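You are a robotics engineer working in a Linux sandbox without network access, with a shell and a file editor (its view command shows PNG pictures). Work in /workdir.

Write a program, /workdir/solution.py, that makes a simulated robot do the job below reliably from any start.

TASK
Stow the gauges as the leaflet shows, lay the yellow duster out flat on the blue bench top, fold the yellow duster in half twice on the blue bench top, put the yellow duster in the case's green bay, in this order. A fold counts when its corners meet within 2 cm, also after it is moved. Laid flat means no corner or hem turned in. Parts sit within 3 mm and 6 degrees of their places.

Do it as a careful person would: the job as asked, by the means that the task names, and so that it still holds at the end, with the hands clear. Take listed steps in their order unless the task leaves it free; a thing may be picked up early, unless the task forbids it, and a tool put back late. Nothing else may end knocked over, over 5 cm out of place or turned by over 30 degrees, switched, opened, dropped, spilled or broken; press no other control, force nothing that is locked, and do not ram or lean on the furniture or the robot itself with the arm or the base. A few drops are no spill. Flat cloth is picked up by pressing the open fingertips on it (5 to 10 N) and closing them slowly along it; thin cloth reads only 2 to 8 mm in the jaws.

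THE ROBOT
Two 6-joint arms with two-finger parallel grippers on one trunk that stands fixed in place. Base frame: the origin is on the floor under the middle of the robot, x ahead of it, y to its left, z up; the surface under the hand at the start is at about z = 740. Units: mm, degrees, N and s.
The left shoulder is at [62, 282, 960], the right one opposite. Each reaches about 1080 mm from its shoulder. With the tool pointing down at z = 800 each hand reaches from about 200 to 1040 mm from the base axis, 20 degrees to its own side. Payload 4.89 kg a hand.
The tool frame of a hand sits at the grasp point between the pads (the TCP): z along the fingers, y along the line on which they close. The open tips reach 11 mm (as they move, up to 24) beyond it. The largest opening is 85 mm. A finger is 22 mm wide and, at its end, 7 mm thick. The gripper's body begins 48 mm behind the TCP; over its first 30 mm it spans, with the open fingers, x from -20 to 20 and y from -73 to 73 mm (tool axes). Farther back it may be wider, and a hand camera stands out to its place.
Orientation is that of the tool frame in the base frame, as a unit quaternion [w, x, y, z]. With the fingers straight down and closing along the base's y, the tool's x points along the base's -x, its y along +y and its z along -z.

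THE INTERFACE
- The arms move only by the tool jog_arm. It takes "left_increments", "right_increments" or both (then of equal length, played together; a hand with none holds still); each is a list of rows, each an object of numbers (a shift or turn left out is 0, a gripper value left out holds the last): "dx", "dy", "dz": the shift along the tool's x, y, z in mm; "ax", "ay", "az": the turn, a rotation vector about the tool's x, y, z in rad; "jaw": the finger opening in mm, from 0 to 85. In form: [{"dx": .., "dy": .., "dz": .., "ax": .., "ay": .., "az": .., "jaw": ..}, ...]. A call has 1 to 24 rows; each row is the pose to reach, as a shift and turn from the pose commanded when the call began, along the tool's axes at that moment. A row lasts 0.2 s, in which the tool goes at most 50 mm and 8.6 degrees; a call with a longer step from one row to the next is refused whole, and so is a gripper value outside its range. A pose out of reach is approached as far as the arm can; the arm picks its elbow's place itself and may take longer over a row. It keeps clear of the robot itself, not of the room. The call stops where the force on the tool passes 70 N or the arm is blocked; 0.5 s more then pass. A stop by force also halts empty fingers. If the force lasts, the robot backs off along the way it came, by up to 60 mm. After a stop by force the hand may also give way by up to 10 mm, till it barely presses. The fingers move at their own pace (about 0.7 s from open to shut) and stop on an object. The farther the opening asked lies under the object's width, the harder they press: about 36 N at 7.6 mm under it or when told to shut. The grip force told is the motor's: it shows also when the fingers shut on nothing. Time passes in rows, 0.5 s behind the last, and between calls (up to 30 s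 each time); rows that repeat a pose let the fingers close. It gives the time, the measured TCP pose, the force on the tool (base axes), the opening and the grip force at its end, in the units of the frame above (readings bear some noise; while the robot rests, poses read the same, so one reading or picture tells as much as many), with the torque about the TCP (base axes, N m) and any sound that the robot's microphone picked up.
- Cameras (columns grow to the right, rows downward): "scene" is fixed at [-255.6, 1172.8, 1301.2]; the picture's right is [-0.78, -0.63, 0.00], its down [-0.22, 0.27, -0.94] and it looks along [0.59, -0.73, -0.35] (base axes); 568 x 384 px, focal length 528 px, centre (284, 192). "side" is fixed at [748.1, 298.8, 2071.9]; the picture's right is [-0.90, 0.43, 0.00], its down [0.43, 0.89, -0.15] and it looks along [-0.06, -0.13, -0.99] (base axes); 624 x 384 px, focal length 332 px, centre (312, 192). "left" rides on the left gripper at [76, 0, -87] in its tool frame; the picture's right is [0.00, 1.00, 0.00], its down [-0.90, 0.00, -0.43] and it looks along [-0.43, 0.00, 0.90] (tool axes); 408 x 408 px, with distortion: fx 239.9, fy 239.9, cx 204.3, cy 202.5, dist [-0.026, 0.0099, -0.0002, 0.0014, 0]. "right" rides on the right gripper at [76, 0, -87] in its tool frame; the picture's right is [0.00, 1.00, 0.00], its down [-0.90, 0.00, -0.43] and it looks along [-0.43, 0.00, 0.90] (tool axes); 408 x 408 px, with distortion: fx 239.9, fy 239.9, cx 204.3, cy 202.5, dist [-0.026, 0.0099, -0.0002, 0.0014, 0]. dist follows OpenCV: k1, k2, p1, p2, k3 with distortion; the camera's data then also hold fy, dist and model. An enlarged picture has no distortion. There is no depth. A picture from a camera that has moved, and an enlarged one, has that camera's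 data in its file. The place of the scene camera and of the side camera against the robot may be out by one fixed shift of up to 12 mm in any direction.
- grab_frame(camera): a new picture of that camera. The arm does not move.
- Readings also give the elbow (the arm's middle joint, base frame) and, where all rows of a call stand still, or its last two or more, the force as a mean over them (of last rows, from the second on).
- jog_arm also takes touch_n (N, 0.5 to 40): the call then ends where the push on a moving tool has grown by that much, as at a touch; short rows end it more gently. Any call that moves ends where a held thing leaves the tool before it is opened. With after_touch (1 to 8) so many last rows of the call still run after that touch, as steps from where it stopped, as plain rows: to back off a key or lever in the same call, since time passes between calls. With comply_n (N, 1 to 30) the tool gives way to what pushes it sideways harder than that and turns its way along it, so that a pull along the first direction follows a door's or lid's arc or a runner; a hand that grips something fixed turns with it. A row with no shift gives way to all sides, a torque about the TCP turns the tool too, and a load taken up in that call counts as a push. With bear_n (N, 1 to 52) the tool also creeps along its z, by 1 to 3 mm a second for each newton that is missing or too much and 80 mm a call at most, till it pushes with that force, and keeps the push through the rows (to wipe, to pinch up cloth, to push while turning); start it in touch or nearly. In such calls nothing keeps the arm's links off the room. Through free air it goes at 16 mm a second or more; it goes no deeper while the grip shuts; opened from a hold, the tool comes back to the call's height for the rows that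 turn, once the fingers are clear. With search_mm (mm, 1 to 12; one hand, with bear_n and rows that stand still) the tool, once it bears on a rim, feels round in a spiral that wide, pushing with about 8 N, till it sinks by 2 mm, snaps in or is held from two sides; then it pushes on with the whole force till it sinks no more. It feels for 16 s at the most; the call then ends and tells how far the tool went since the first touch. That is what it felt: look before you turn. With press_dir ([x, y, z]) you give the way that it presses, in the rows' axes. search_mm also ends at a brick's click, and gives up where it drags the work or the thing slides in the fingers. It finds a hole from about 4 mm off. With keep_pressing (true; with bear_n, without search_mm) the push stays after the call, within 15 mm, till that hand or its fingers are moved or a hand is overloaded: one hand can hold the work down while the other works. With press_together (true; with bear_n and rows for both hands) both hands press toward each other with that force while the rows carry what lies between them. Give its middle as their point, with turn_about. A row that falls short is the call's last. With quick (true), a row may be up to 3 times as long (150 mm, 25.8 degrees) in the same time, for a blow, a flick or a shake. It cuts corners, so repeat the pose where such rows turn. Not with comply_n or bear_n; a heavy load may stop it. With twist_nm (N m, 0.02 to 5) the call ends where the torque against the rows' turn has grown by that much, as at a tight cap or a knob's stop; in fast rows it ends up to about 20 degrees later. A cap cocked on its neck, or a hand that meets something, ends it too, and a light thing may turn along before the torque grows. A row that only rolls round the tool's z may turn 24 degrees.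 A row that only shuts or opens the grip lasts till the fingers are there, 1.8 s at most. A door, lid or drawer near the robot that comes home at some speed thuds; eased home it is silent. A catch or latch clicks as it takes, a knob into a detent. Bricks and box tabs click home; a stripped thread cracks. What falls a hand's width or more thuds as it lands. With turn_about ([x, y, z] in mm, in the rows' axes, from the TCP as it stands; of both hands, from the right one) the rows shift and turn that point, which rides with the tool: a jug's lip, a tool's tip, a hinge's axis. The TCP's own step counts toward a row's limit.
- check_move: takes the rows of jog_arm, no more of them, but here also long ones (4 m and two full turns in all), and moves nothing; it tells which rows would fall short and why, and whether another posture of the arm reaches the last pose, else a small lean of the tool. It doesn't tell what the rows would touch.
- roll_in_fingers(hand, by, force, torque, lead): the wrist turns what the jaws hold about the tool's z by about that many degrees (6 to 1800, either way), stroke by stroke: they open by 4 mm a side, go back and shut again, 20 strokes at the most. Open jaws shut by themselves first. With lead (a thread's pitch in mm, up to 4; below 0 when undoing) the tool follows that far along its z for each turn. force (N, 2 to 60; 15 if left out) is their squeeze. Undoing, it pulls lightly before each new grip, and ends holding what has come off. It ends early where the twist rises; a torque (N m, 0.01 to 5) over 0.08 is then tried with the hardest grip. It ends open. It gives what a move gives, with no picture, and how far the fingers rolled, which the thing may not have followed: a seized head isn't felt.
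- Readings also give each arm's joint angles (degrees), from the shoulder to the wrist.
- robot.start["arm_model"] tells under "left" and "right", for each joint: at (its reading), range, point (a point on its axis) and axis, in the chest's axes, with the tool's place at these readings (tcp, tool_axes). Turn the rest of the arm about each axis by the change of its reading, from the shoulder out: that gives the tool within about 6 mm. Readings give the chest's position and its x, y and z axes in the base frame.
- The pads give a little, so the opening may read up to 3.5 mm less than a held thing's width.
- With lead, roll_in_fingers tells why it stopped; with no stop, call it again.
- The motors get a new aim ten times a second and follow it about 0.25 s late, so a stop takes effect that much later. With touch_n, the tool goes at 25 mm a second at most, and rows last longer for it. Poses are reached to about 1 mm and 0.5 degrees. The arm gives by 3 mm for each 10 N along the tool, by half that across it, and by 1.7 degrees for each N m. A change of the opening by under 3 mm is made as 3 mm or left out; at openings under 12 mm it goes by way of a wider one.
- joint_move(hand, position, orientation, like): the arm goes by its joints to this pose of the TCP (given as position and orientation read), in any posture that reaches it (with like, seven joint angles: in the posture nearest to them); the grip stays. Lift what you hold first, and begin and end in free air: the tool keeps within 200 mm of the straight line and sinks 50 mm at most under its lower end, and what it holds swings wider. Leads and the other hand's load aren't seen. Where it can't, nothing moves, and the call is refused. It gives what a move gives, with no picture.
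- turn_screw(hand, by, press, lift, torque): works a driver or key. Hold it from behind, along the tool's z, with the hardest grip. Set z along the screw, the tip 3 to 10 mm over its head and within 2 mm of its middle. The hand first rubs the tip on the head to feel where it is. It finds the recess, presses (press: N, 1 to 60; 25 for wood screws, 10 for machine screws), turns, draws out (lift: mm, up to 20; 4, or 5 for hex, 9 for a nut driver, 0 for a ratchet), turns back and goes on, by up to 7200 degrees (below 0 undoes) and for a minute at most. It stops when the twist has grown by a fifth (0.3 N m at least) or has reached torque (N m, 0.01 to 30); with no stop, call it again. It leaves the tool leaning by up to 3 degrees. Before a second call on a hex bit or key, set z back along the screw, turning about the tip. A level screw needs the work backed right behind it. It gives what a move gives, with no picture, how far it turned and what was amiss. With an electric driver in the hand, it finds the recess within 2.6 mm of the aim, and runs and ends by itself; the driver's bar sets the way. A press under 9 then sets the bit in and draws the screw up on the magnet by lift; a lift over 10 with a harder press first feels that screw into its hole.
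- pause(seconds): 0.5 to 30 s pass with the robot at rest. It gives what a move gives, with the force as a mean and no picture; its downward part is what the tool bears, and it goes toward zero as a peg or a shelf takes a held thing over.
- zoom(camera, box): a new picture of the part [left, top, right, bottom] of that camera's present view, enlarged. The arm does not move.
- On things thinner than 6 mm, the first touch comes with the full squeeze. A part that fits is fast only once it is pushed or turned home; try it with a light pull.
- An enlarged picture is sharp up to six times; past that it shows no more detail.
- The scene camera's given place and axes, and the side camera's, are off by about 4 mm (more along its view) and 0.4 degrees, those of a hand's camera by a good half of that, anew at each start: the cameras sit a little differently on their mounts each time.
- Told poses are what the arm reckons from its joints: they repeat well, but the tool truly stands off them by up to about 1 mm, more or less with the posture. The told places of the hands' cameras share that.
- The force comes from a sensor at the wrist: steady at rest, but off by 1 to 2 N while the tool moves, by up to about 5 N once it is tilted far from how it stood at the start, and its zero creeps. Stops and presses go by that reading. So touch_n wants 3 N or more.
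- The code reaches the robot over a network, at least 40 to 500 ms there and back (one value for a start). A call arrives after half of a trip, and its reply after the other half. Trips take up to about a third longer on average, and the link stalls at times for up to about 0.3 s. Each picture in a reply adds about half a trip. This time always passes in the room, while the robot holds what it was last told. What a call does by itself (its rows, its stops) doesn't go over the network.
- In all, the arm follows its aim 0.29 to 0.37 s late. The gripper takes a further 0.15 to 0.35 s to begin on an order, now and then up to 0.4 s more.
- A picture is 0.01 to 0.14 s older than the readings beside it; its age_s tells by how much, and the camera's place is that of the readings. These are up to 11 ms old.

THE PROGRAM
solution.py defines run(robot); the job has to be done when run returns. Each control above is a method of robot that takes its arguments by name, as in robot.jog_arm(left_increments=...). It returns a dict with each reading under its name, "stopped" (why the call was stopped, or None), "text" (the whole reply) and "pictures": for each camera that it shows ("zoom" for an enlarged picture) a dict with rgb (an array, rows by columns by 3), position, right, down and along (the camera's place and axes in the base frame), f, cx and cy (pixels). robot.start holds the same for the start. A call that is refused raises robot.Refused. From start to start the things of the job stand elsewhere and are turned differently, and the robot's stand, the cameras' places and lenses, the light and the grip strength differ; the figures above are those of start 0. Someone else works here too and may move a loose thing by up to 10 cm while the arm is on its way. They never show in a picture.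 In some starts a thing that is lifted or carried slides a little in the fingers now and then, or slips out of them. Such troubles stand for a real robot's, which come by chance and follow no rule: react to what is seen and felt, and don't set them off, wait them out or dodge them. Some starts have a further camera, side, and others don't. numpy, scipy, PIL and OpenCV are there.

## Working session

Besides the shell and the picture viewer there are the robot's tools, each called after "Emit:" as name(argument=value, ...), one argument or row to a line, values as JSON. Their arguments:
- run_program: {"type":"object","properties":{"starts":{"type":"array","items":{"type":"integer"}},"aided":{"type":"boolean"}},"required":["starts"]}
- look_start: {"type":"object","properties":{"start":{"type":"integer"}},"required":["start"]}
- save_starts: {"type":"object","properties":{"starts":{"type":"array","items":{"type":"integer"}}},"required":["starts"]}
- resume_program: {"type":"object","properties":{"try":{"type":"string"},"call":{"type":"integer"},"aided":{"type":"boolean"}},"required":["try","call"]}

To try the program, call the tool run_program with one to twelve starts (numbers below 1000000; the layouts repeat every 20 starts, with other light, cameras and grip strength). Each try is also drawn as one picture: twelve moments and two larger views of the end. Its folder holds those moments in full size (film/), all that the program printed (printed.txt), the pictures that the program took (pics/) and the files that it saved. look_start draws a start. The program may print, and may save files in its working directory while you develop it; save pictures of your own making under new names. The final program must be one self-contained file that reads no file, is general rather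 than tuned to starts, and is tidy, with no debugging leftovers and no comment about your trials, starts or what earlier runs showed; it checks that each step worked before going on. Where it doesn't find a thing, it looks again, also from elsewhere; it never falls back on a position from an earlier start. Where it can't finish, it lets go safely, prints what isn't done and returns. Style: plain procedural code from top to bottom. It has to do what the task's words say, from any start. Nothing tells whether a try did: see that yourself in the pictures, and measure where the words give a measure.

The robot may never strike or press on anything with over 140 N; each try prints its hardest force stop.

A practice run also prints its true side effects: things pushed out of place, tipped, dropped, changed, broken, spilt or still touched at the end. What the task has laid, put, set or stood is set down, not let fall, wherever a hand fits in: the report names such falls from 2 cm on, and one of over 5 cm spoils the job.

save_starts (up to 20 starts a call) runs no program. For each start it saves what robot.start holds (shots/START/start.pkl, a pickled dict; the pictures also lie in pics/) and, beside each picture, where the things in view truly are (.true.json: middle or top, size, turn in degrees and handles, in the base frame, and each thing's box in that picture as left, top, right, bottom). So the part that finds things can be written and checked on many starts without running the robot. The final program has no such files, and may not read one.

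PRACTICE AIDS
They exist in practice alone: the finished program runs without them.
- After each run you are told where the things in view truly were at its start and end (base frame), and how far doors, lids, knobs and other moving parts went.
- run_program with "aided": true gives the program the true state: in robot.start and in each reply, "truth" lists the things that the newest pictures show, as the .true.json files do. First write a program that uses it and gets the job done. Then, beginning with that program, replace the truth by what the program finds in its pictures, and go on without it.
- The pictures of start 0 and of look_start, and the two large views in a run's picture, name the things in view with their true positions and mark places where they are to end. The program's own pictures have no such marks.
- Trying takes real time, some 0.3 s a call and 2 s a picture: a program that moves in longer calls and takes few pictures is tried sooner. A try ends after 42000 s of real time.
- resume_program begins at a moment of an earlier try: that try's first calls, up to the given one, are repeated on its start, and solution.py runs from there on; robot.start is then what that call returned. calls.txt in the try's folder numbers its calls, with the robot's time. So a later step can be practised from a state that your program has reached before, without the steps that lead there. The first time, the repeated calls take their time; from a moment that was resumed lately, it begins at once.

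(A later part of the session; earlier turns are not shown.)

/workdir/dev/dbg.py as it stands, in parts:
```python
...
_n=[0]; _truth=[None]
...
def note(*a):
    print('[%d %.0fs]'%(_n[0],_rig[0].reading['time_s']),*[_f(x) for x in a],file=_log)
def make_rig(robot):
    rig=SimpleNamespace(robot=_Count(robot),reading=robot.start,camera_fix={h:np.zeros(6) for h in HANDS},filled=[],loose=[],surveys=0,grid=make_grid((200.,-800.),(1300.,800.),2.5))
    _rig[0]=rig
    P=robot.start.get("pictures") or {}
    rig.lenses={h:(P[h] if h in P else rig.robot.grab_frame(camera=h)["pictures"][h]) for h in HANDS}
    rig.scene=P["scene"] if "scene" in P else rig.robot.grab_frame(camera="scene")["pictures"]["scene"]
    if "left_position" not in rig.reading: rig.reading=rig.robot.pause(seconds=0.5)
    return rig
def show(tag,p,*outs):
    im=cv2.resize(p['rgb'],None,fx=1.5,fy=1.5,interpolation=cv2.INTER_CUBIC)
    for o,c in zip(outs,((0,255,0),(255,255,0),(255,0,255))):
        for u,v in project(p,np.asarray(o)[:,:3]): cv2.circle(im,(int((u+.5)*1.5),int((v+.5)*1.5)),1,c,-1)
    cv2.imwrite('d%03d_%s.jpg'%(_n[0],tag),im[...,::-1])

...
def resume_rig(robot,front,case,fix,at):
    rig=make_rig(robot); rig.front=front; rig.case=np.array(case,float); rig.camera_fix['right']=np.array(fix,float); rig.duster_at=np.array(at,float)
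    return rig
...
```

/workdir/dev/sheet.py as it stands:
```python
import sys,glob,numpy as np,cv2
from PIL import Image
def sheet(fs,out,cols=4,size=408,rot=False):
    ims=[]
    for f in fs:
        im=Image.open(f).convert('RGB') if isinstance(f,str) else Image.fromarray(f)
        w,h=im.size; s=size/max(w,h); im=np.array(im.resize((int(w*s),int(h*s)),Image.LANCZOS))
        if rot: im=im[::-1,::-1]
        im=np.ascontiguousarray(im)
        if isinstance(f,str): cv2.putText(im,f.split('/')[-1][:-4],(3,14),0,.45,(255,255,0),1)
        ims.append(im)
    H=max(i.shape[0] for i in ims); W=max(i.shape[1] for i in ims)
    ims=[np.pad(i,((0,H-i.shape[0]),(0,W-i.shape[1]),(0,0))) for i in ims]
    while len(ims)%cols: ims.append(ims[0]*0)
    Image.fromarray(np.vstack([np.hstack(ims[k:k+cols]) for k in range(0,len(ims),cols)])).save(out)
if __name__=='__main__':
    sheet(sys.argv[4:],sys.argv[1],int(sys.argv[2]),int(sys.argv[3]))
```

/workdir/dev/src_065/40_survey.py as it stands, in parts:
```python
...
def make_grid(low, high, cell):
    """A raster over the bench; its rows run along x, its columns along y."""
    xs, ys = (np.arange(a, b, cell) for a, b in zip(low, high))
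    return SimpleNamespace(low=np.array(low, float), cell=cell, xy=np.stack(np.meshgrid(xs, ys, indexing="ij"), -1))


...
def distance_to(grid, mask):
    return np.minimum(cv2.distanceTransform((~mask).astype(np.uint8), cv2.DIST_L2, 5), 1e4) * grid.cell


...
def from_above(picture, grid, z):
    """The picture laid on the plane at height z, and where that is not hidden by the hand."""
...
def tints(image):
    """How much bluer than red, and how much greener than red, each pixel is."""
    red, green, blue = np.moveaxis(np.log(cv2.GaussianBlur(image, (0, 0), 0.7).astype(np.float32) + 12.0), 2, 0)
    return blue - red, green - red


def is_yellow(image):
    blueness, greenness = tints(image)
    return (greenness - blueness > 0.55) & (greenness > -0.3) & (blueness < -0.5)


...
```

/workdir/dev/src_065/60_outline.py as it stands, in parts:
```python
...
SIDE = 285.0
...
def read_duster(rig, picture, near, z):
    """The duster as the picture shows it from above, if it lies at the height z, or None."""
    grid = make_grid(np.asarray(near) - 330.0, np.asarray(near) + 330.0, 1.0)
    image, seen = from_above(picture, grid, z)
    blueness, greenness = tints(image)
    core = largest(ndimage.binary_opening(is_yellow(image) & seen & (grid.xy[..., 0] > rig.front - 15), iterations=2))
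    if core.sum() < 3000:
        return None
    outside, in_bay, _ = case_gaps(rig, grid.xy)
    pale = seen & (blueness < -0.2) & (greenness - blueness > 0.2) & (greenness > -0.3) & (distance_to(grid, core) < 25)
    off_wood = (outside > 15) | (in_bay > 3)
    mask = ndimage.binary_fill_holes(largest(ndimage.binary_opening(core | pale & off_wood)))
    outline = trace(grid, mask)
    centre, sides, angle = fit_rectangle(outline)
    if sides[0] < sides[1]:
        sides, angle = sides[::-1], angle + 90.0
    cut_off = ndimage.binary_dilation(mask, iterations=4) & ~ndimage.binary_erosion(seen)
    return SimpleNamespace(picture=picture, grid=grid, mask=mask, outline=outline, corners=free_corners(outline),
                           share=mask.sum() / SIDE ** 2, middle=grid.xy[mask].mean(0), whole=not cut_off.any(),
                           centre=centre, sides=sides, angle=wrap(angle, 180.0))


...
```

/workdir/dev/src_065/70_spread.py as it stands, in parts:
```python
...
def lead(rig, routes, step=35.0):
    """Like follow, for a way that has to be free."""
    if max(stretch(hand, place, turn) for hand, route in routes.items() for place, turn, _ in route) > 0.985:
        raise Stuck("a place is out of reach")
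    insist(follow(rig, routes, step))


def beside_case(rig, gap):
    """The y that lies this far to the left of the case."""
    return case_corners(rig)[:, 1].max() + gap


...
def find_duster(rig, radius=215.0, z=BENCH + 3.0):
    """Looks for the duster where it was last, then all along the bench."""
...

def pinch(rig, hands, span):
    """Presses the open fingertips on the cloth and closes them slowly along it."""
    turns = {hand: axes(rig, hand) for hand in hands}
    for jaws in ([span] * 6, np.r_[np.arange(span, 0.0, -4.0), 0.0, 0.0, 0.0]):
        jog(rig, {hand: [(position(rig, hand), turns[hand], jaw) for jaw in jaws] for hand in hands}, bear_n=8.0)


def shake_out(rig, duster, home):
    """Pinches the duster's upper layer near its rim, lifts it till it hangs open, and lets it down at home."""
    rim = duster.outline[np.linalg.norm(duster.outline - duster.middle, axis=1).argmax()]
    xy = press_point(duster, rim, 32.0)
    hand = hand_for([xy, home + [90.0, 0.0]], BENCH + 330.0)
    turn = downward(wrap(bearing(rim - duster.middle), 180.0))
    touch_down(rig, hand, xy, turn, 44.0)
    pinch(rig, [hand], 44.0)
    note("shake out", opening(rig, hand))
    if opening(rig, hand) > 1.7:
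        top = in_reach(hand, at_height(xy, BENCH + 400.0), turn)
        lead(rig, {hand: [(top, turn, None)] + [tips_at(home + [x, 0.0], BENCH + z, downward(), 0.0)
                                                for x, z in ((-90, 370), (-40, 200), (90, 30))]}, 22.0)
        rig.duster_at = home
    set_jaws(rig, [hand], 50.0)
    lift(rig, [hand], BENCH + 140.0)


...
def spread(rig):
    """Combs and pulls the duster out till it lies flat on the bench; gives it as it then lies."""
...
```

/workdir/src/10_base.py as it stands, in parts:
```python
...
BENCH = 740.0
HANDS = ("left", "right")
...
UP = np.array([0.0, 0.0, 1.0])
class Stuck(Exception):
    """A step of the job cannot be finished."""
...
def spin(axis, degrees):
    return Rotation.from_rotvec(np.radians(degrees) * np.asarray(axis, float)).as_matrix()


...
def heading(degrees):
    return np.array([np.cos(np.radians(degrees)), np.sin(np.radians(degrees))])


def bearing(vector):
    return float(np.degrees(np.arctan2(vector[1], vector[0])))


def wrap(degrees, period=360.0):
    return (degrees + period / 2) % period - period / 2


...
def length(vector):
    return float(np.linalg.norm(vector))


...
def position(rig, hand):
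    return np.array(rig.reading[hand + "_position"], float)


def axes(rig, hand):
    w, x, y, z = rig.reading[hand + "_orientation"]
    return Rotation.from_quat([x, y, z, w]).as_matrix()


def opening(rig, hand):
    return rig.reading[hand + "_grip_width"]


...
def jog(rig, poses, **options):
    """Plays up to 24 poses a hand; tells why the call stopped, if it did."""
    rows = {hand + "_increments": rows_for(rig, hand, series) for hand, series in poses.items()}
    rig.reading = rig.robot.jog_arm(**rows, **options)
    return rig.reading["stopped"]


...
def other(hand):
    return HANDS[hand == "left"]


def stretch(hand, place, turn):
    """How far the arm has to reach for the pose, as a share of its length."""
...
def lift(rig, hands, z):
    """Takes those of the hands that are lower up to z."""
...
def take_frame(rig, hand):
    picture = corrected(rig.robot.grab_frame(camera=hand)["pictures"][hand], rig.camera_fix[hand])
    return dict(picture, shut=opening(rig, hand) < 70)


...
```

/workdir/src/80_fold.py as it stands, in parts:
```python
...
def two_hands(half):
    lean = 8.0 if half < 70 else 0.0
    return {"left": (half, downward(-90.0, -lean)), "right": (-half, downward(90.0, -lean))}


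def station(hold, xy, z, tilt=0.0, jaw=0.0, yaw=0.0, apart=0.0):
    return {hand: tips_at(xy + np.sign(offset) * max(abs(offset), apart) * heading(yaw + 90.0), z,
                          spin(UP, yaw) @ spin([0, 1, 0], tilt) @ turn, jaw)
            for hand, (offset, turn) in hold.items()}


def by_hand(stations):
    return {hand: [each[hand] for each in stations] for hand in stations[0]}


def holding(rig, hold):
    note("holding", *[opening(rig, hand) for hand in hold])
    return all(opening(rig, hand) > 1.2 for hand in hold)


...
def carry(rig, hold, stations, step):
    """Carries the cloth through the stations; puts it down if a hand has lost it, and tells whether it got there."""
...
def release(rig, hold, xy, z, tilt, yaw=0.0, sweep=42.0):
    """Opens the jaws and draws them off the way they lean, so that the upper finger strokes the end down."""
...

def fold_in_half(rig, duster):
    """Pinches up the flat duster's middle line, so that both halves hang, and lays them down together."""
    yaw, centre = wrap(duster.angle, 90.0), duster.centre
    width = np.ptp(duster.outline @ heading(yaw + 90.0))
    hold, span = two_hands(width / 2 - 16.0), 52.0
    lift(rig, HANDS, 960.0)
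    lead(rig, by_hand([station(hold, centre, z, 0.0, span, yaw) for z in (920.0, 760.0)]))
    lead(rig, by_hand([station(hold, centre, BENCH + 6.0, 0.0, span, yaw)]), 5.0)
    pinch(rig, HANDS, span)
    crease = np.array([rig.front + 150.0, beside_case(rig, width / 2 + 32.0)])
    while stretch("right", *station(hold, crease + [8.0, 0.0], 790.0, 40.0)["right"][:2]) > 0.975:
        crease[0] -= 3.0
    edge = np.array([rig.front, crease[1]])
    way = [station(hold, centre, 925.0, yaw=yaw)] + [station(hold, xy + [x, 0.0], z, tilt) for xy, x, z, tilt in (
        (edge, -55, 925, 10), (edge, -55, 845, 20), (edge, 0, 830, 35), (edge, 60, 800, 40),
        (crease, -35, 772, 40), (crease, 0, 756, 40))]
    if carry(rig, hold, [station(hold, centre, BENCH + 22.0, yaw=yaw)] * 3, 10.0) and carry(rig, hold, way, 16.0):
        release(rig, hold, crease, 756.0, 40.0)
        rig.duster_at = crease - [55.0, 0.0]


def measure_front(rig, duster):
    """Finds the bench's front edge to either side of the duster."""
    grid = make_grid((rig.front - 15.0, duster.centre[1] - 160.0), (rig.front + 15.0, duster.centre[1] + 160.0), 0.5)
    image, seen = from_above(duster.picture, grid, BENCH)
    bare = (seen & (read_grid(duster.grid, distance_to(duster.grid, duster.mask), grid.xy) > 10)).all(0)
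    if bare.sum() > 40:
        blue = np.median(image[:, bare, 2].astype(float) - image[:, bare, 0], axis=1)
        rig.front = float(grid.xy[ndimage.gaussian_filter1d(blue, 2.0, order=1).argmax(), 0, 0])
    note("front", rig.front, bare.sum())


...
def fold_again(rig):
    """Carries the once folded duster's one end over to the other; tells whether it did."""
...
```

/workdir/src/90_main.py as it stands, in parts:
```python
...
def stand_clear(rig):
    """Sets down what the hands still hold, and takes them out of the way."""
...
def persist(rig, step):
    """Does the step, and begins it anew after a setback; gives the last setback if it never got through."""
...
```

```bash
cd /workdir && cat dev/h_cycle.py; grep -n "camera_fix" src/*.py; sed -n 1,200p src/20_fit.py | grep -n "^def \|\"\"\"" ; grep -n "^def make_grid" -A42 src/*.py | cut -d- -f3- | head -90; grep -n "^def is_yellow" -B8 -A6 src/*.py | cut -d- -f3-
```

```text
def shake_variant(rig, duster, kind):
    note("SHAKE", kind)
    rim = duster.outline[np.linalg.norm(duster.outline - duster.middle, axis=1).argmax()]
    xy = press_point(duster, rim if kind != 'middle' else duster.middle, 32.0)
    y = beside_case(rig, 225.0)
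    hand = hand_for([xy, (rig.front + 300.0, y)], BENCH + 330.0)
    turn = downward(wrap(bearing(rim - duster.middle), 180.0))
    touch_down(rig, hand, xy, turn, 44.0)
    pinch(rig, [hand], 44.0)
    note('pinched', opening(rig, hand))
    way = {'drag': ((-45, 330), (-45, 130), (40, 45), (290, 22), (300, 14)),
           'heap': ((200, 360), (200, 200), (200, 30)),
           'middle': ((-45, 300), (-45, 200), (40, 160), (150, 120), (190, 30))}[kind]
    follow(rig, {hand: [tips_at(xy, BENCH + 330.0, turn, 0.0)] + [
        tips_at((rig.front + x, y), BENCH + z, downward(), 0.0) for x, z in way]}, 22.0)
    set_jaws(rig, [hand], 50.0)
    lift(rig, [hand], BENCH + 140.0)
    rig.duster_at = np.array([rig.front + 170.0, y])
def run(robot):
    rig=make_rig(robot); rig.front=0.; rig.leaflet=np.array([2000.,0,0])
    find_everything(rig)
    try: stow_gauges(rig)
    except Stuck as e: note('STUCK',str(e)); return
    rig.duster_at = rig.grid.xy[rig.duster_area if rig.duster_area.any() else rig.bench].mean(0)
    kinds=['heap','middle','drag']; k=int(abs(rig.case[0]*1000))%3
    try:
        for cycle in range(3):
            note('CYCLE',cycle)
            fold_in_half(rig, spread(rig))
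            ok=fold_again(rig)
            if cycle==1 and ok: ok=lay_in_bay(rig)
            d=find_duster(rig,170.)
            c=np.array(_truth[0]['own_corners'])
            note('PACKET',ok,d.sides,d.share,lies_folded(d,.5,.5),'gap',np.linalg.norm(c[:,None]-c[None],axis=2).max())
            shake_variant(rig,d,kinds[(k+cycle)%3])
        note('CYCLE',3); spread(rig); note('END')
    except Stuck as e: note('STUCK',str(e))
src/10_base.py:213:    picture = corrected(rig.robot.grab_frame(camera=hand)["pictures"][hand], rig.camera_fix[hand])
src/10_base.py:226:    return corrected(reply["pictures"]["zoom"], rig.camera_fix[hand])
src/50_gauges.py:55:    rig.case, rig.camera_fix["right"] = values[:3], values[3:]
src/50_gauges.py:64:        if survey(rig, shift) and (rig.camera_fix["right"].any() or calibrate(rig)):
src/90_main.py:28:    rig = SimpleNamespace(robot=robot, reading=robot.start, camera_fix={hand: np.zeros(6) for hand in HANDS},
4:def arc(radius, z, centre=(0.0, 0.0), middle=0.0, half=180.0, spacing=2.0):
11:def line(start, end, spacing=2.0):
18:def flanks(radius, low, high, view):
19:    """The two straight sides of an upright cylinder as seen from the bearing view."""
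24:def moved(outline, turn, shift):
28:def placed(outline, pose):
29:    """The outline in the base frame, for a pose (x, y, yaw) on the bench."""
33:def pixels_and_normals(picture, outline):
39:def pixels_per_mm(picture, point):
43:def gradients(picture, blur):
48:def edge_field(picture, blur=1.1):
49:    """For each pixel, the doubled direction of the edge there; its size goes to one on a clear edge."""
56:def match(picture, field, outline, shifts=np.zeros((1, 3))):
57:    """How well the outline lies on edges, from -1 to 1, for each of the shifts."""
65:def search(picture, field, outline_of, centre, span, spacing, yaws):
66:    """The best (score, pose) on a grid round the centre; outline_of(pose) gives the outline."""
77:def nearest_edges(picture, slopes, outline, reach):
78:    """For each point of the outline: the edge pixel across it within reach, the normal, and a weight."""
93:def refine(pictures, views_of, values, reaches=(4.0, 2.5, 1.5), stiffness=0.02):
94:    """Adjusts values till the (picture, outline) pairs of views_of(values) lie on their edges.
96:    Gives the values and the share of the outline that then lies within a pixel of an edge."""
src/40_survey.py:6:def make_grid(low, high, cell):
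    """A raster over the bench; its rows run along x, its columns along y."""
    xs, ys = (np.arange(a, b, cell) for a, b in zip(low, high))
    return SimpleNamespace(low=np.array(low, float), cell=cell, xy=np.stack(np.meshgrid(xs, ys, indexing="ij"), -1))


def cell_of(grid, xy):
    return (np.asarray(xy, float) - grid.low) / grid.cell


def read_grid(grid, values, xy):
    cells = np.round(cell_of(grid, xy)).astype(int)
    return values[np.clip(cells[..., 0], 0, values.shape[0] - 1), np.clip(cells[..., 1], 0, values.shape[1] - 1)]


def polygon_mask(grid, corners):
    mask = np.zeros(grid.xy.shape[:2], np.uint8)
    cv2.fillConvexPoly(mask, cv2.convexHull(np.round(cell_of(grid, corners)[:, ::-1]).astype(np.int32)), 1)
    return mask > 0


def distance_to(grid, mask):
    return np.minimum(cv2.distanceTransform((~mask).astype(np.uint8), cv2.DIST_L2, 5), 1e4) * grid.cell


def largest(mask):
    labels, count = ndimage.label(mask)
    return labels == 1 + np.bincount(labels[mask] - 1).argmax() if count else mask


def near_edge(grid, mask):
    """The mask's point nearest to the robot in each of its columns."""
    return grid.xy[mask.argmax(0), np.arange(mask.shape[1])][mask.any(0)]


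def fit_rectangle(points):
    """Middle, sides and the bearing of the first side of the smallest rectangle round the points."""
    middle, sides, angle = cv2.minAreaRect(points.astype(np.float32))
    return np.array(middle), np.array(sides), angle


def from_above(picture, grid, z):
    """The picture laid on the plane at height z, and where that is not hidden by the hand."""


def tints(image):
    """How much bluer than red, and how much greener than red, each pixel is."""
    red, green, blue = np.moveaxis(np.log(cv2.GaussianBlur(image, (0, 0), 0.7).astype(np.float32) + 12.0), 2, 0)
    return blue - red, green - red


src/40_survey.py:75:def is_yellow(image):
    blueness, greenness = tints(image)
    return (greenness - blueness > 0.55) & (greenness > -0.3) & (blueness < -0.5)


def is_green(image):
    blueness, greenness = tints(image)
```

```bash
cd /workdir && sed -n '/^def from_above/,/^def tints/p' src/40_survey.py && python3 - <<'E'
import re
s=open('src/80_fold.py').read()
old=s[s.index('def fold_in_half'):s.index("    crease = np.array([rig.front + 150.0")]
new='''def lopsided(rig, hand, yaw):
    """By how much the pinched duster's far corner lies farther from the hand than its near one, if both show."""
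    here = position(rig, hand)[:2]
    grid = make_grid(here - 160.0, here + 160.0, 1.0)
    image, seen = from_above(take_frame(rig, hand), grid, BENCH + 1.0)
    ahead, aside = ((grid.xy[ndimage.binary_opening(is_yellow(image) & seen)] - here) @ spin(UP, yaw)[:2, :2]).T
    ahead = ahead[np.abs(aside) < 30.0]
    note("extent", hand, *np.percentile(ahead, [0.1, 99.9]))
    return float(np.percentile(ahead, [0.1, 99.9]).sum()) if len(ahead) > 500 else np.inf


def pinch_middle(rig, duster, hold, yaw):
    """Pinches up the flat duster's middle line; smooths it out again, unless both hands have it evenly."""
    span = 52.0
    lift(rig, HANDS, 960.0)
    lead(rig, by_hand([station(hold, duster.centre, z, 0.0, span, yaw) for z in (920.0, 760.0)]))
    lead(rig, by_hand([station(hold, duster.centre, BENCH + 6.0, 0.0, span, yaw)]), 5.0)
    pinch(rig, HANDS, span)
    lead(rig, by_hand([station(hold, duster.centre, BENCH + 28.0, yaw=yaw)] * 3), 10.0)
    if holding(rig, hold) and all(abs(lopsided(rig, hand, yaw)) < 15.0 for hand in HANDS):
        return True
    lead(rig, by_hand([station(hold, duster.centre, BENCH + 6.0, yaw=yaw)]), 5.0)
    press_along(rig, HANDS, np.arange(8.0, 85.0, 5.0))
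    lift(rig, HANDS, BENCH + 110.0)
    return False


'''
open('dev/new_pinch.txt','w').write(new)
E
cat > dev/h_pinch.py <<'E'
def press_along(rig,hands,jaws):
    turns = {hand: axes(rig, hand) for hand in hands}
    for part in ([jaws[0]]*6, jaws):
        jog(rig, {hand: [(position(rig, hand), turns[hand], jaw) for jaw in part] for hand in hands}, bear_n=8.0)
def lopsided(rig, hand, yaw):
    here = position(rig, hand)[:2]
    grid = make_grid(here - 160.0, here + 160.0, 1.0)
    p=take_frame(rig, hand)
    image, seen = from_above(p, grid, BENCH + 1.0)
    ahead, aside = ((grid.xy[ndimage.binary_opening(is_yellow(image) & seen)] - here) @ spin(UP, yaw)[:2, :2]).T
    ahead = ahead[np.abs(aside) < 30.0]
    cv2.imwrite('d%03d_%s.jpg'%(_n[0],hand),p['rgb'][...,::-1])
    e=np.percentile(ahead, [0.1, 99.9]) if len(ahead) > 500 else np.array([0,999.])
    c=np.array(_truth[0]['own_corners'],float)[:,:2]-here
    c=c@spin(UP,yaw)[:2,:2]; c=c[np.argsort(np.abs(c[:,1]))[:2]]; c=c[np.argsort(c[:,0])]
    note('LOP',hand,e[0],e[1],e.sum(),'true',c[0,0],c[1,0],c[:,0].sum(),'aside',c[0,1],c[1,1],'jaw',opening(rig,hand))
    return e.sum()
def run(robot):
    rig=make_rig(robot); rig.front=0.; rig.leaflet=np.array([2000.,0,0])
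    if persist(rig,find_everything) or persist(rig,stow_gauges): return
    for cycle in range(20):
        note('CYCLE',cycle)
        try:
            duster=spread(rig)
            yaw=wrap(duster.angle,90.); hold=two_hands(np.ptp(duster.outline @ heading(yaw + 90.0))/2-16.); span=52.
            lift(rig, HANDS, 960.0)
            lead(rig, by_hand([station(hold, duster.centre, z, 0.0, span, yaw) for z in (920.0, 760.0)]))
            lead(rig, by_hand([station(hold, duster.centre, BENCH + 6.0, 0.0, span, yaw)]), 5.0)
            pinch(rig, HANDS, span)
            lead(rig, by_hand([station(hold, duster.centre, BENCH + 28.0, yaw=yaw)] * 3), 10.0)
            for hand in HANDS: lopsided(rig,hand,yaw)
            lead(rig, by_hand([station(hold, duster.centre, BENCH + 6.0, yaw=yaw)]), 5.0)
            press_along(rig, HANDS, np.r_[0.,np.arange(8.0, 85.0, 5.0),85,85])
            lift(rig, HANDS, BENCH + 110.0)
        except Stuck as e:
            note('STUCK',str(e)); stand_clear(rig)
        if _n[0]>750: break
E
dev/build.sh dev/dbg.py dev/h_pinch.py; grep -n "duster_at" src/5*.py src/4*.py
```

```text
def from_above(picture, grid, z):
    """The picture laid on the plane at height z, and where that is not hidden by the hand."""
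    points = np.dstack([grid.xy, np.full(grid.xy.shape[:2], z)])
    pixels = project(picture, points).astype(np.float32)
    rays = points - picture["position"]
    depth = np.maximum(rays @ picture["along"], 1.0)
    x, y = rays @ picture["right"] / depth, rays @ picture["down"] / depth
    free = y < -0.08 if picture.get("shut") else (y < 0.11) | ((np.abs(x) < 0.28) & (y < 0.6))
    seen = free & (pixels.min(2) > 1) & (pixels.max(2) < picture["rgb"].shape[0] - 2) & (np.hypot(x, y) < 1.3)
    return cv2.remap(picture["rgb"], pixels, None, cv2.INTER_LINEAR), seen


def on_spot_level(picture, points):
    """Where the points show in the picture when that is laid on the plane at SPOT_LEVEL."""
    eye = picture["position"]
    return eye[:2] + (points[:, :2] - eye[:2]) * (eye[2] - SPOT_LEVEL) / np.maximum(eye[2] - points[:, 2:], 10.0)


def silhouette(picture, grid, corners):
    return polygon_mask(grid, on_spot_level(picture, corners))


def tints(image):
2012 solution.py
src/40_survey.py:119:    rig.duster_at = grid.xy[rig.duster_area if rig.duster_area.any() else rig.bench].mean(0)
```

Emit:
resume_program(
  try="066_start321",
  call=1,
  aided=true,
)

```text
start 321: the program ran to its end; ended at 1496 s after 596 calls; force stops 0; side effects: none; picture: runs/070_start321/film.png
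truly, at the start (base frame, mm): small setting ring middle [655.0, -383.0, 748.0], turned -154.0 degrees; small master plug middle [743.0, 149.0, 762.0], turned 161.0 degrees; middle setting ring middle [679.0, -455.0, 748.0], turned -64.0 degrees; middle master plug middle [913.0, 96.0, 762.0], turned 76.0 degrees; large setting ring middle [489.0, -413.0, 748.0], turned -6.0 degrees; large master plug middle [811.0, 34.0, 762.0], turned 84.0 degrees; small vee block middle [533.0, -46.0, 755.0], turned 147.0 degrees; small vee block middle [760.0, 55.0, 755.0], turned 105.0 degrees; cylinder square middle [567.0, 4.0, 763.0], turned -180.0 degrees; yellow duster middle [581.0, 346.0, 760.0], its own corners [[599.0, 399.0, 742.0], [627.0, 310.0, 749.0], [590.0, 206.0, 741.0], [548.0, 396.0, 741.0]], 32% lying open; blue bench top top [750.0, -10.0, 740.0], turned -90.0 degrees; case's green bay top [543.0, -220.0, 750.0], turned -90.0 degrees; wooden case middle [615.0, -220.0, 757.0], turned -90.0 degrees
truly, at the end (base frame, mm): small setting ring middle [668.0, -156.0, 770.0], turned -154.0 degrees; small master plug middle [763.0, -158.0, 772.0], turned 161.0 degrees; middle setting ring middle [668.0, -216.0, 770.0], turned -35.0 degrees; middle master plug middle [763.0, -220.0, 772.0], turned 106.0 degrees; large setting ring middle [668.0, -282.0, 770.0], turned -11.0 degrees; large master plug middle [763.0, -282.0, 772.0], turned 84.0 degrees; small vee block middle [717.0, -187.0, 765.0], turned 90.0 degrees; small vee block middle [717.0, -255.0, 765.0], turned 90.0 degrees; cylinder square middle [717.0, -298.0, 773.0], turned 151.0 degrees; yellow duster middle [587.0, 110.0, 741.0], its own corners [[704.0, -54.0, 741.0], [423.0, -7.0, 741.0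], [467.0, 273.0, 741.0], [749.0, 226.0, 741.0]], 100% lying open; blue bench top top [750.0, -10.0, 740.0], turned -90.0 degrees; case's green bay top [544.0, -220.0, 750.0], turned -90.0 degrees; wooden case middle [616.0, -220.0, 757.0], turned -90.0 degrees; leaflet middle [971.0, -160.0, 873.0], turned -92.0 degrees
```

```bash
cd /workdir; grep "LOP\|CYCLE\|STUCK\|comb\|pull \|square" runs/070_start321/log.txt | cut -c1-120 | grep -v CYCLE; python3 dev/sheet.py v/a.png 6 216 $(ls runs/070_start321/d*_{left,right}.jpg | head -12)
```

```text
[124 217s] identify [572.43   5.33] 0.91 cylinder square [566.4   4.9   0. ]
[124 217s] grip cylinder square right 30.0 0.0 19.6 37.33
[128 224s] held cylinder square w 20.1 [0.54 1.34 0.  ] 0.91
[131 228s] held cylinder square w 20.1 [ 0.34 -0.09  0.  ] 0.87
[140 240s] held cylinder square w 20.1 [-0.47 -0.53  0.  ] 0.87
[230 391s] seat cylinder square 0.9 [0.  0.5]
[233 398s] comb 158.41
[247 433s] comb 354.46
[259 465s] comb -69.91
[269 491s] pull [575.21 -22.03] [715.72 180.19]
[278 514s] comb 245.77
[294 560s] LOP left 0.0 999.0 999.0 true -118.3 119.13 0.83 aside 20.65 16.01 jaw 2.3
[295 560s] LOP right 0.0 999.0 999.0 true -117.45 116.83 -0.62 aside -13.84 -20.22 jaw 2.3
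[309 609s] LOP left 0.0 999.0 999.0 true -118.44 119.42 0.98 aside 18.79 13.1 jaw 2.3
[310 609s] LOP right 0.0 999.0 999.0 true -118.01 116.76 -1.25 aside -13.06 -19.41 jaw 2.3
[324 660s] LOP left 0.0 999.0 999.0 true -118.27 118.9 0.63 aside 18.77 13.67 jaw 2.3
[325 660s] LOP right 0.0 999.0 999.0 true -118.25 116.77 -1.47 aside -10.74 -16.45 jaw 2.3
[339 706s] LOP left 0.0 999.0 999.0 true -118.38 118.31 -0.06 aside 17.03 13.89 jaw 2.3
[340 706s] LOP right 0.0 999.0 999.0 true -117.93 116.39 -1.54 aside -11.62 -16.29 jaw 2.3
[354 749s] LOP left 0.0 999.0 999.0 true -117.88 119.78 1.9 aside 17.65 13.79 jaw 2.3
[355 749s] LOP right 0.0 999.0 999.0 true -119.19 116.71 -2.49 aside -11.67 -18.16 jaw 2.7
[369 802s] LOP left 0.0 999.0 999.0 true -118.39 118.82 0.43 aside 16.51 13.66 jaw 2.3
[370 802s] LOP right 0.0 999.0 999.0 true -119.16 116.6 -2.57 aside -12.96 -17.51 jaw 2.3
[384 856s] LOP left 0.0 999.0 999.0 true -118.55 119.12 0.57 aside 15.59 12.34 jaw 2.3
[385 856s] LOP right 0.0 999.0 999.0 true -119.24 116.96 -2.29 aside -12.83 -17.77 jaw 2.3
[399 908s] LOP left 0.0 999.0 999.0 true -118.24 119.19 0.96 aside 18.7 15.11 jaw 2.7
[400 908s] LOP right 0.0 999.0 999.0 true -119.67 116.3 -3.36 aside -12.1 -17.38 jaw 2.3
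[414 952s] LOP left 0.0 999.0 999.0 true -118.3 118.81 0.51 aside 15.23 13.01 jaw 2.7
[415 952s] LOP right 0.0 999.0 999.0 true -118.61 115.95 -2.66 aside -13.56 -18.33 jaw 2.3
[429 996s] LOP left 0.0 999.0 999.0 true -118.89 119.64 0.75 aside 15.98 12.98 jaw 2.3
[430 996s] LOP right 0.0 999.0 999.0 true -118.87 117.14 -1.73 aside -13.22 -18.81 jaw 2.3
[438 1018s] comb 10.68
[456 1075s] LOP left 0.0 999.0 999.0 true -118.53 117.81 -0.72 aside 16.96 14.04 jaw 2.3
[457 1075s] LOP right 0.0 999.0 999.0 true -120.12 118.18 -1.94 aside -16.24 -18.08 jaw 2.7
[471 1117s] LOP left 0.0 999.0 999.0 true -118.39 118.29 -0.09 aside 15.8 14.27 jaw 2.3
[472 1117s] LOP right 0.0 999.0 999.0 true -118.86 118.68 -0.17 aside -17.71 -17.18 jaw 2.3
[486 1157s] LOP left 0.0 999.0 999.0 true -118.31 118.43 0.12 aside 15.46 12.41 jaw 2.3
[487 1157s] LOP right 0.0 999.0 999.0 true -119.84 116.84 -3.0 aside -15.31 -17.37 jaw 2.3
[501 1208s] LOP left 0.0 999.0 999.0 true -118.46 118.07 -0.39 aside 15.55 13.17 jaw 2.3
[502 1208s] LOP right 0.0 999.0 999.0 true -120.22 118.2 -2.02 aside -15.71 -16.88 jaw 2.3
[516 1250s] LOP left 0.0 999.0 999.0 true -118.62 117.79 -0.82 aside 16.25 13.01 jaw 2.3
[517 1250s] LOP right 0.0 999.0 999.0 true -119.68 118.53 -1.14 aside -16.41 -17.46 jaw 2.3
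[531 1292s] LOP left 0.0 999.0 999.0 true -118.56 118.73 0.17 aside 14.97 12.07 jaw 2.3
[532 1292s] LOP right 0.0 999.0 999.0 true -119.62 117.41 -2.21 aside -16.92 -17.84 jaw 2.3
[546 1335s] LOP left 0.0 999.0 999.0 true -118.2 118.01 -0.19 aside 15.5 12.19 jaw 2.3
[547 1335s] LOP right 0.0 999.0 999.0 true -119.58 118.31 -1.27 aside -16.48 -17.51 jaw 2.3
[561 1386s] LOP left 0.0 999.0 999.0 true -119.1 117.65 -1.45 aside 14.66 12.69 jaw 2.3
[562 1386s] LOP right 0.0 999.0 999.0 true -119.53 117.86 -1.68 aside -17.07 -16.9 jaw 2.3
[576 1440s] LOP left 0.0 999.0 999.0 true -118.41 117.17 -1.24 aside 15.06 12.92 jaw 2.3
[577 1440s] LOP right 0.0 999.0 999.0 true -119.54 117.85 -1.69 aside -15.75 -16.57 jaw 2.3
[591 1484s] LOP left 0.0 999.0 999.0 true -118.48 117.64 -0.84 aside 16.6 13.51 jaw 2.3
[592 1484s] LOP right 0.0 999.0 999.0 true -120.0 117.74 -2.26 aside -16.27 -17.03 jaw 2.3
```

View /workdir/v/a.png

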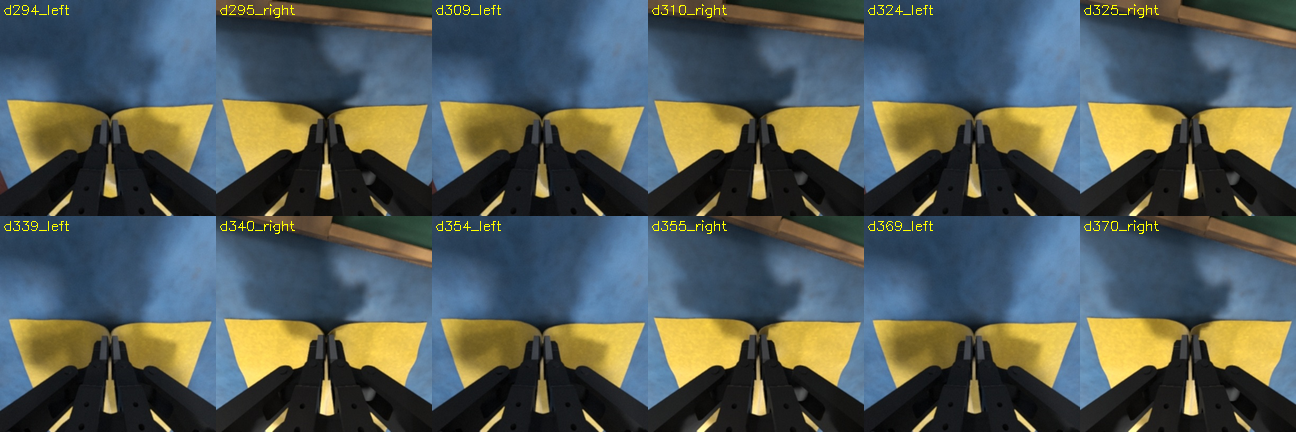

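```bash
cd /workdir && python3 - <<'E'
s=open('src/70_spread.py').read()
old=s[s.index('def pinch(rig'):s.index('def shake_out')]
new='''def rub(rig, hands, first, last):
    """Presses the fingertips on the cloth and leads them slowly along it, from the first opening to the last."""
    turns = {hand: axes(rig, hand) for hand in hands}
    for jaws in ([first] * 6, np.r_[np.arange(first, last, np.copysign(4.0, last - first)), [last] * 3]):
        jog(rig, {hand: [(position(rig, hand), turns[hand], jaw) for jaw in jaws] for hand in hands}, bear_n=8.0)


'''
s=s.replace(old,new).replace("pinch(rig, [hand], 44.0)","rub(rig, [hand], 44.0, 0.0)")
open('src/70_spread.py','w').write(s)
s=open('src/80_fold.py').read()
old=s[s.index('def fold_in_half'):s.index('def measure_front')]
new='''def lopsided(rig, hand):
    """By how much the pinched duster reaches farther to one side of the hand's jaws than to the other."""
    band = make_grid((-150.0, -20.0), (150.5, 0.0), 1.0)
    band.xy = position(rig, hand)[:2] + band.xy @ axes(rig, hand)[:2, 1::-1].T
    image, _ = from_above(take_frame(rig, hand), band, BENCH + 1.0)
    cloth = np.flatnonzero((is_yellowish(image) & (band.xy[..., 0] > rig.front)).mean(1) > 0.5) - 150.0
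    note_halves(rig, hand, cloth)  # DEBUG
    return abs(cloth[0] + cloth[-1]) if len(cloth) else np.inf


def pinch_middle(rig, hold, centre, yaw, leeway):
    """Pinches up the flat duster's middle line; smooths it out again unless both hands have equal halves."""
    span = 52.0
    lift(rig, HANDS, 960.0)
    lead(rig, by_hand([station(hold, centre, z, 0.0, span, yaw) for z in (920.0, 760.0)]))
    lead(rig, by_hand([station(hold, centre, BENCH + 6.0, 0.0, span, yaw)]), 5.0)
    rub(rig, HANDS, span, 0.0)
    lead(rig, by_hand([station(hold, centre, BENCH + 32.0, yaw=yaw)] * 3), 10.0)
    if holding(rig, hold) and all(lopsided(rig, hand) < leeway for hand in HANDS):
        return True
    note("UNEVEN")
    lead(rig, by_hand([station(hold, centre, BENCH + 6.0, yaw=yaw)]), 5.0)
    rub(rig, HANDS, 0.0, 80.0)
    lift(rig, HANDS, BENCH + 110.0)
    return False


def fold_in_half(rig, duster, leeway):
    """Lifts the flat duster by its middle line, so that both halves hang, and lays them down together.

    The halves may differ in length by leeway. Tells whether it did."""
    yaw, centre = wrap(duster.angle, 90.0), duster.centre
    width = np.ptp(duster.outline @ heading(yaw + 90.0))
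    hold = two_hands(width / 2 - 16.0)
    crease = np.array([rig.front + 150.0, beside_case(rig, width / 2 + 32.0)])
    while stretch("right", *station(hold, crease + [8.0, 0.0], 790.0, 40.0)["right"][:2]) > 0.975:
        crease[0] -= 3.0
    edge = np.array([rig.front, crease[1]])
    way = [station(hold, centre, 925.0, yaw=yaw)] + [station(hold, xy + [x, 0.0], z, tilt) for xy, x, z, tilt in (
        (edge, -55, 925, 10), (edge, -55, 845, 20), (edge, 0, 830, 35), (edge, 60, 800, 40),
        (crease, -35, 772, 40), (crease, 0, 756, 40))]
    if not (pinch_middle(rig, hold, centre, yaw, leeway) and carry(rig, hold, way, 16.0)):
        return False
    release(rig, hold, crease, 756.0, 40.0)
    rig.duster_at = crease - [55.0, 0.0]
    return True


'''
s=s.replace(old,new)
s=s.replace('''    fold_in_half(rig, spread(rig))
''','''    if not any(fold_in_half(rig, spread(rig), leeway) for leeway in (12.0, 14.0, 17.0, 20.0)):
        raise Stuck("the duster could not be taken up by its middle")
''')
open('src/80_fold.py','w').write(s)
s=open('src/60_outline.py').read()
s=s.replace('''    blueness, greenness = tints(image)
    core =''','''    core =''').replace("pale = seen & (blueness < -0.2) & (greenness - blueness > 0.2) & (greenness > -0.3) & (distance_to(grid, core) < 25)","pale = seen & is_yellowish(image) & (distance_to(grid, core) < 25)")
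open('src/60_outline.py','w').write(s)
s=open('src/40_survey.py').read()
s=s.replace('''def is_green(image):''','''def is_yellowish(image):
    blueness, greenness = tints(image)
    return (greenness - blueness > 0.2) & (greenness > -0.3) & (blueness < -0.2)


def is_green(image):''')
open('src/40_survey.py','w').write(s)
open('dev/dbg.py','a').write('''def note_halves(rig,hand,cloth):
    t=''
    if _truth[0]:
        c=(np.array(_truth[0]['own_corners'],float)[:,:2]-position(rig,hand)[:2])@axes(rig,hand)[:2,1::-1]
        c=c[np.argsort(np.abs(c[:,1]))[:2]]; c=c[np.argsort(c[:,0])]; t=('true',c[0,0],c[1,0],c[:,0].sum())
    note('LOP',hand,*(cloth[[0,-1]] if len(cloth) else (0,0)),cloth[[0,-1]].sum() if len(cloth) else 99,t)
''')
E
cat > dev/r_321.py <<'E'
def run(robot):
    rig=resume_rig(robot,402.5,[617.,-221.,0.],np.zeros(6),[590.,106.]); rig.leaflet=np.array([900.,-160,0]); rig.filled=[]
    L,R=position(rig,'left'),position(rig,'right')
    centre=(L+R)[:2]/2; yaw=bearing(L-R)-90; hold=two_hands(length(L-R)/2)
    lead(rig, by_hand([station(hold, centre, BENCH + 32.0, yaw=yaw)] * 3), 10.0)
    for hand in HANDS: lopsided(rig,hand); cv2.imwrite('d%03d_%s.jpg'%(_n[0],hand),take_frame(rig,hand)['rgb'][...,::-1])
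    lead(rig, by_hand([station(hold, centre, BENCH + 6.0, yaw=yaw)]), 5.0)
    rub(rig, HANDS, 0.0, 80.0)
    lift(rig, HANDS, BENCH + 110.0)
    note(any(fold_in_half(rig, spread(rig), leeway) for leeway in (12.0, 14.0, 17.0, 20.0)))
    note(fold_again(rig)); find_duster(rig,130.)
E
dev/build.sh dev/dbg.py dev/r_321.py; diff -r src dev/src_065 | grep -c '^[<>]'
```

```text
2024 solution.py
64
```

Emit:
resume_program(
  try="066_start321",
  call=340,
  aided=true,
)

```text
start 321: the program ran to its end; ended at 852 s after 69 calls; force stops 0; side effects: none; picture: runs/071_start321/film.png
truly, at the start (base frame, mm): small setting ring middle [655.0, -383.0, 748.0], turned -154.0 degrees; small master plug middle [743.0, 149.0, 762.0], turned 161.0 degrees; middle setting ring middle [679.0, -455.0, 748.0], turned -64.0 degrees; middle master plug middle [913.0, 96.0, 762.0], turned 76.0 degrees; large setting ring middle [489.0, -413.0, 748.0], turned -6.0 degrees; large master plug middle [811.0, 34.0, 762.0], turned 84.0 degrees; small vee block middle [533.0, -46.0, 755.0], turned 147.0 degrees; small vee block middle [760.0, 55.0, 755.0], turned 105.0 degrees; cylinder square middle [567.0, 4.0, 763.0], turned -180.0 degrees; yellow duster middle [581.0, 346.0, 760.0], its own corners [[599.0, 399.0, 742.0], [627.0, 310.0, 749.0], [590.0, 206.0, 741.0], [548.0, 396.0, 741.0]], 32% lying open; blue bench top top [750.0, -10.0, 740.0], turned -90.0 degrees; case's green bay top [543.0, -220.0, 750.0], turned -90.0 degrees; wooden case middle [615.0, -220.0, 757.0], turned -90.0 degrees
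truly, at the end (base frame, mm): small setting ring middle [669.0, -157.0, 770.0], turned -154.0 degrees; small master plug middle [764.0, -159.0, 772.0], turned 161.0 degrees; middle setting ring middle [669.0, -216.0, 770.0], turned -34.0 degrees; middle master plug middle [764.0, -221.0, 772.0], turned 106.0 degrees; large setting ring middle [669.0, -283.0, 770.0], turned -12.0 degrees; large master plug middle [764.0, -283.0, 772.0], turned 84.0 degrees; small vee block middle [717.0, -186.0, 765.0], turned 90.0 degrees; small vee block middle [718.0, -255.0, 765.0], turned 90.0 degrees; cylinder square middle [718.0, -299.0, 773.0], turned 150.0 degrees; yellow duster middle [593.0, -17.0, 744.0], its own corners [[670.0, 48.0, 743.0], [664.0, 50.0, 741.0], [652.0, 52.0, 745.0], [653.0, 50.0, 744.0]], 27% lying open; blue bench top top [750.0, -10.0, 740.0], turned -90.0 degrees; case's green bay top [545.0, -220.0, 750.0], turned -90.0 degrees; wooden case middle [617.0, -221.0, 757.0], turned -90.0 degrees; leaflet middle [971.0, -160.0, 873.0], turned -92.0 degrees
```

```bash
cd /workdir; cut -c1-190 runs/071_start321/log.txt; python3 dev/sheet.py v/a.png 6 216 $(ls runs/071_start321/d*.jpg | head -12)
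```

```text
[5 674s] LOP left -109.0 103.0 -6.0 true -108.08 95.8 -12.28
[7 674s] LOP right -117.0 122.0 5.0 true -116.81 117.16 0.34
[16 697s] duster [578.  115.6] [293. 287.] -82.68 share 0.91 whole 4  0.92 [[742,-1,741],[457,-41,742],[432,242,741],[651,271,741]]
[16 697s] comb 7.32
[20 707s]   level 0.0 5.45 [0.0, 1.2, 4.9] 751.8
[28 730s] duster [585.3 108.9] [290. 287.] -1.76 share 1.01 whole 4 FLAT 1.0 [[448,254,741],[735,244,742],[725,-41,741],[442,-28,741]]
[33 750s] holding 2.3 2.7
[34 750s] LOP left -117.0 123.0 6.0 true -118.42 117.88 -0.54
[35 750s] LOP right -117.0 123.0 6.0 true -115.46 117.83 2.38
[37 762s] holding 2.3 2.3
[40 770s] True
[43 778s] duster [495.9  57.8] [292. 147.] -89.97 share 0.51 whole 3  0.52 [[429,200,744],[428,195,741],[430,-91,741],[431,-88,743]]
[43 778s] jut -20.0 90.03 77.77
[47 788s]   level 0.0 30.0 [0.5, 0.5, 3.9] 752.8
[48 790s]   level 1.4 -34.0 [-0.2, 1.4, 5.0] 752.7
[49 791s]   level 0.7 -33.99 [0.1, 0.2, 5.1] 752.9
[50 793s]   level 0.0 26.0 [0.1, 0.0, 6.1] 752.7
[51 794s]   level 0.35 14.0 [0.5, 0.9, 3.5] 752.7
[57 807s] duster [521.7 -18.4] [289. 145.] -0.54 share 0.51 whole 3  0.51 [[668,48,744],[663,50,741],[383,51,732],[384,49,739]]
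[57 807s] front 398.0 308
[57 807s] jut 20.03 -0.54 1.56
[60 827s] clamped [1.6, -0.9, -1.6] [-0.2, 1.0, -0.1]
[61 829s] holding 2.3 2.7
[63 837s] holding 2.3 2.7
[66 844s] True
[69 852s] duster [592.  -18.4] [152. 150.] -90.0 share 0.27 whole 4  0.27 [[670,48,743],[664,50,741],[652,52,745],[653,50,744]]
```

View /workdir/v/a.png

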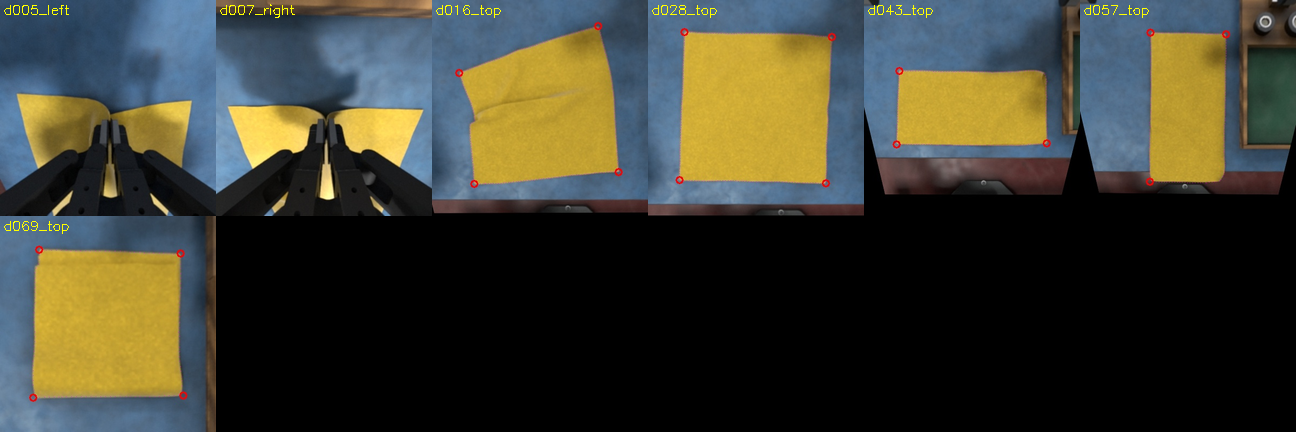

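```bash
cd /workdir && python3 - <<'E'
s=open('src/80_fold.py').read()
s=s.replace('''def lopsided(rig, hand):
    """By how much the pinched duster reaches farther to one side of the hand's jaws than to the other."""''','''def shorter_half(rig, hand):
    """How far the pinched duster reaches from the hand's jaws, on the side where that is less."""''')
s=s.replace("return abs(cloth[0] + cloth[-1]) if len(cloth) else np.inf","return min(-cloth[0], cloth[-1]) if len(cloth) else 0.0")
s=s.replace("all(lopsided(rig, hand) < leeway for hand in HANDS)","all(shorter_half(rig, hand) > (SIDE - span) / 2 - leeway for hand in HANDS)")
s=s.replace("smooths it out again unless both hands have equal halves.","smooths it out again if a half is snagged or short.")
s=s.replace("The halves may differ in length by leeway. Tells whether it did.","Tells whether it did; it does not if a half is shorter than it should be by more than leeway.")
s=s.replace("(12.0, 14.0, 17.0, 20.0)","(7.0, 8.0, 9.0, 11.0)")
open('src/80_fold.py','w').write(s)
E
dev/build.sh dev/dbg.py; cat dev/brief.py
```

```text
2013 solution.py
import sys,re,glob
for d in sorted(glob.glob(f'runs/{sys.argv[1]}_start*')):
    out=[]
    for l in open(d+'/log.txt'):
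        m=re.match(r'\[(\d+) (\d+)s\] +(.*)',l)
        if not m: continue
        n,t,x=m.groups(); w=x.split()
        if w[0]=='duster':
            s=re.search(r'share ([\d.]+) (\w+) (\d) ?(FLAT)?',x)
            if s.group(2)=='whole': out.append(s.group(1)[1:]+('F' if s.group(4) else ''))
        elif w[0] in('comb','pull','square','shake'): out.append(w[0][0].upper() if w[0]!='shake' else 'SHAKE')
        elif w[0]=='LOST': out.append(f'lost({w[1][0]}{w[2][0]})')
        elif w[0]=='fallen': out.append(f'fallen({w[3]})')
        elif w[0]=='jut': out.append('j')
        elif w[0]=='CYCLE': out.append(f'\n   [{n}]')
        elif w[0]=='holding': 
            if min(map(float,w[1:]))<2.0 or max(map(float,w[1:]))>5: out.append('h'+'/'.join(w[1:]))
        elif w[0] in('SHAKE','PACKET','STUCK','GRIP','ENTRY','CARRY','GLIDE','END','pinched','in') : out.append(f'[{n}]'+re.sub(r' +',' ',x)[:70])
        elif w[0]=='survey': out.append('survey')
    print(d[5:],t+'s',' '.join(out))
```

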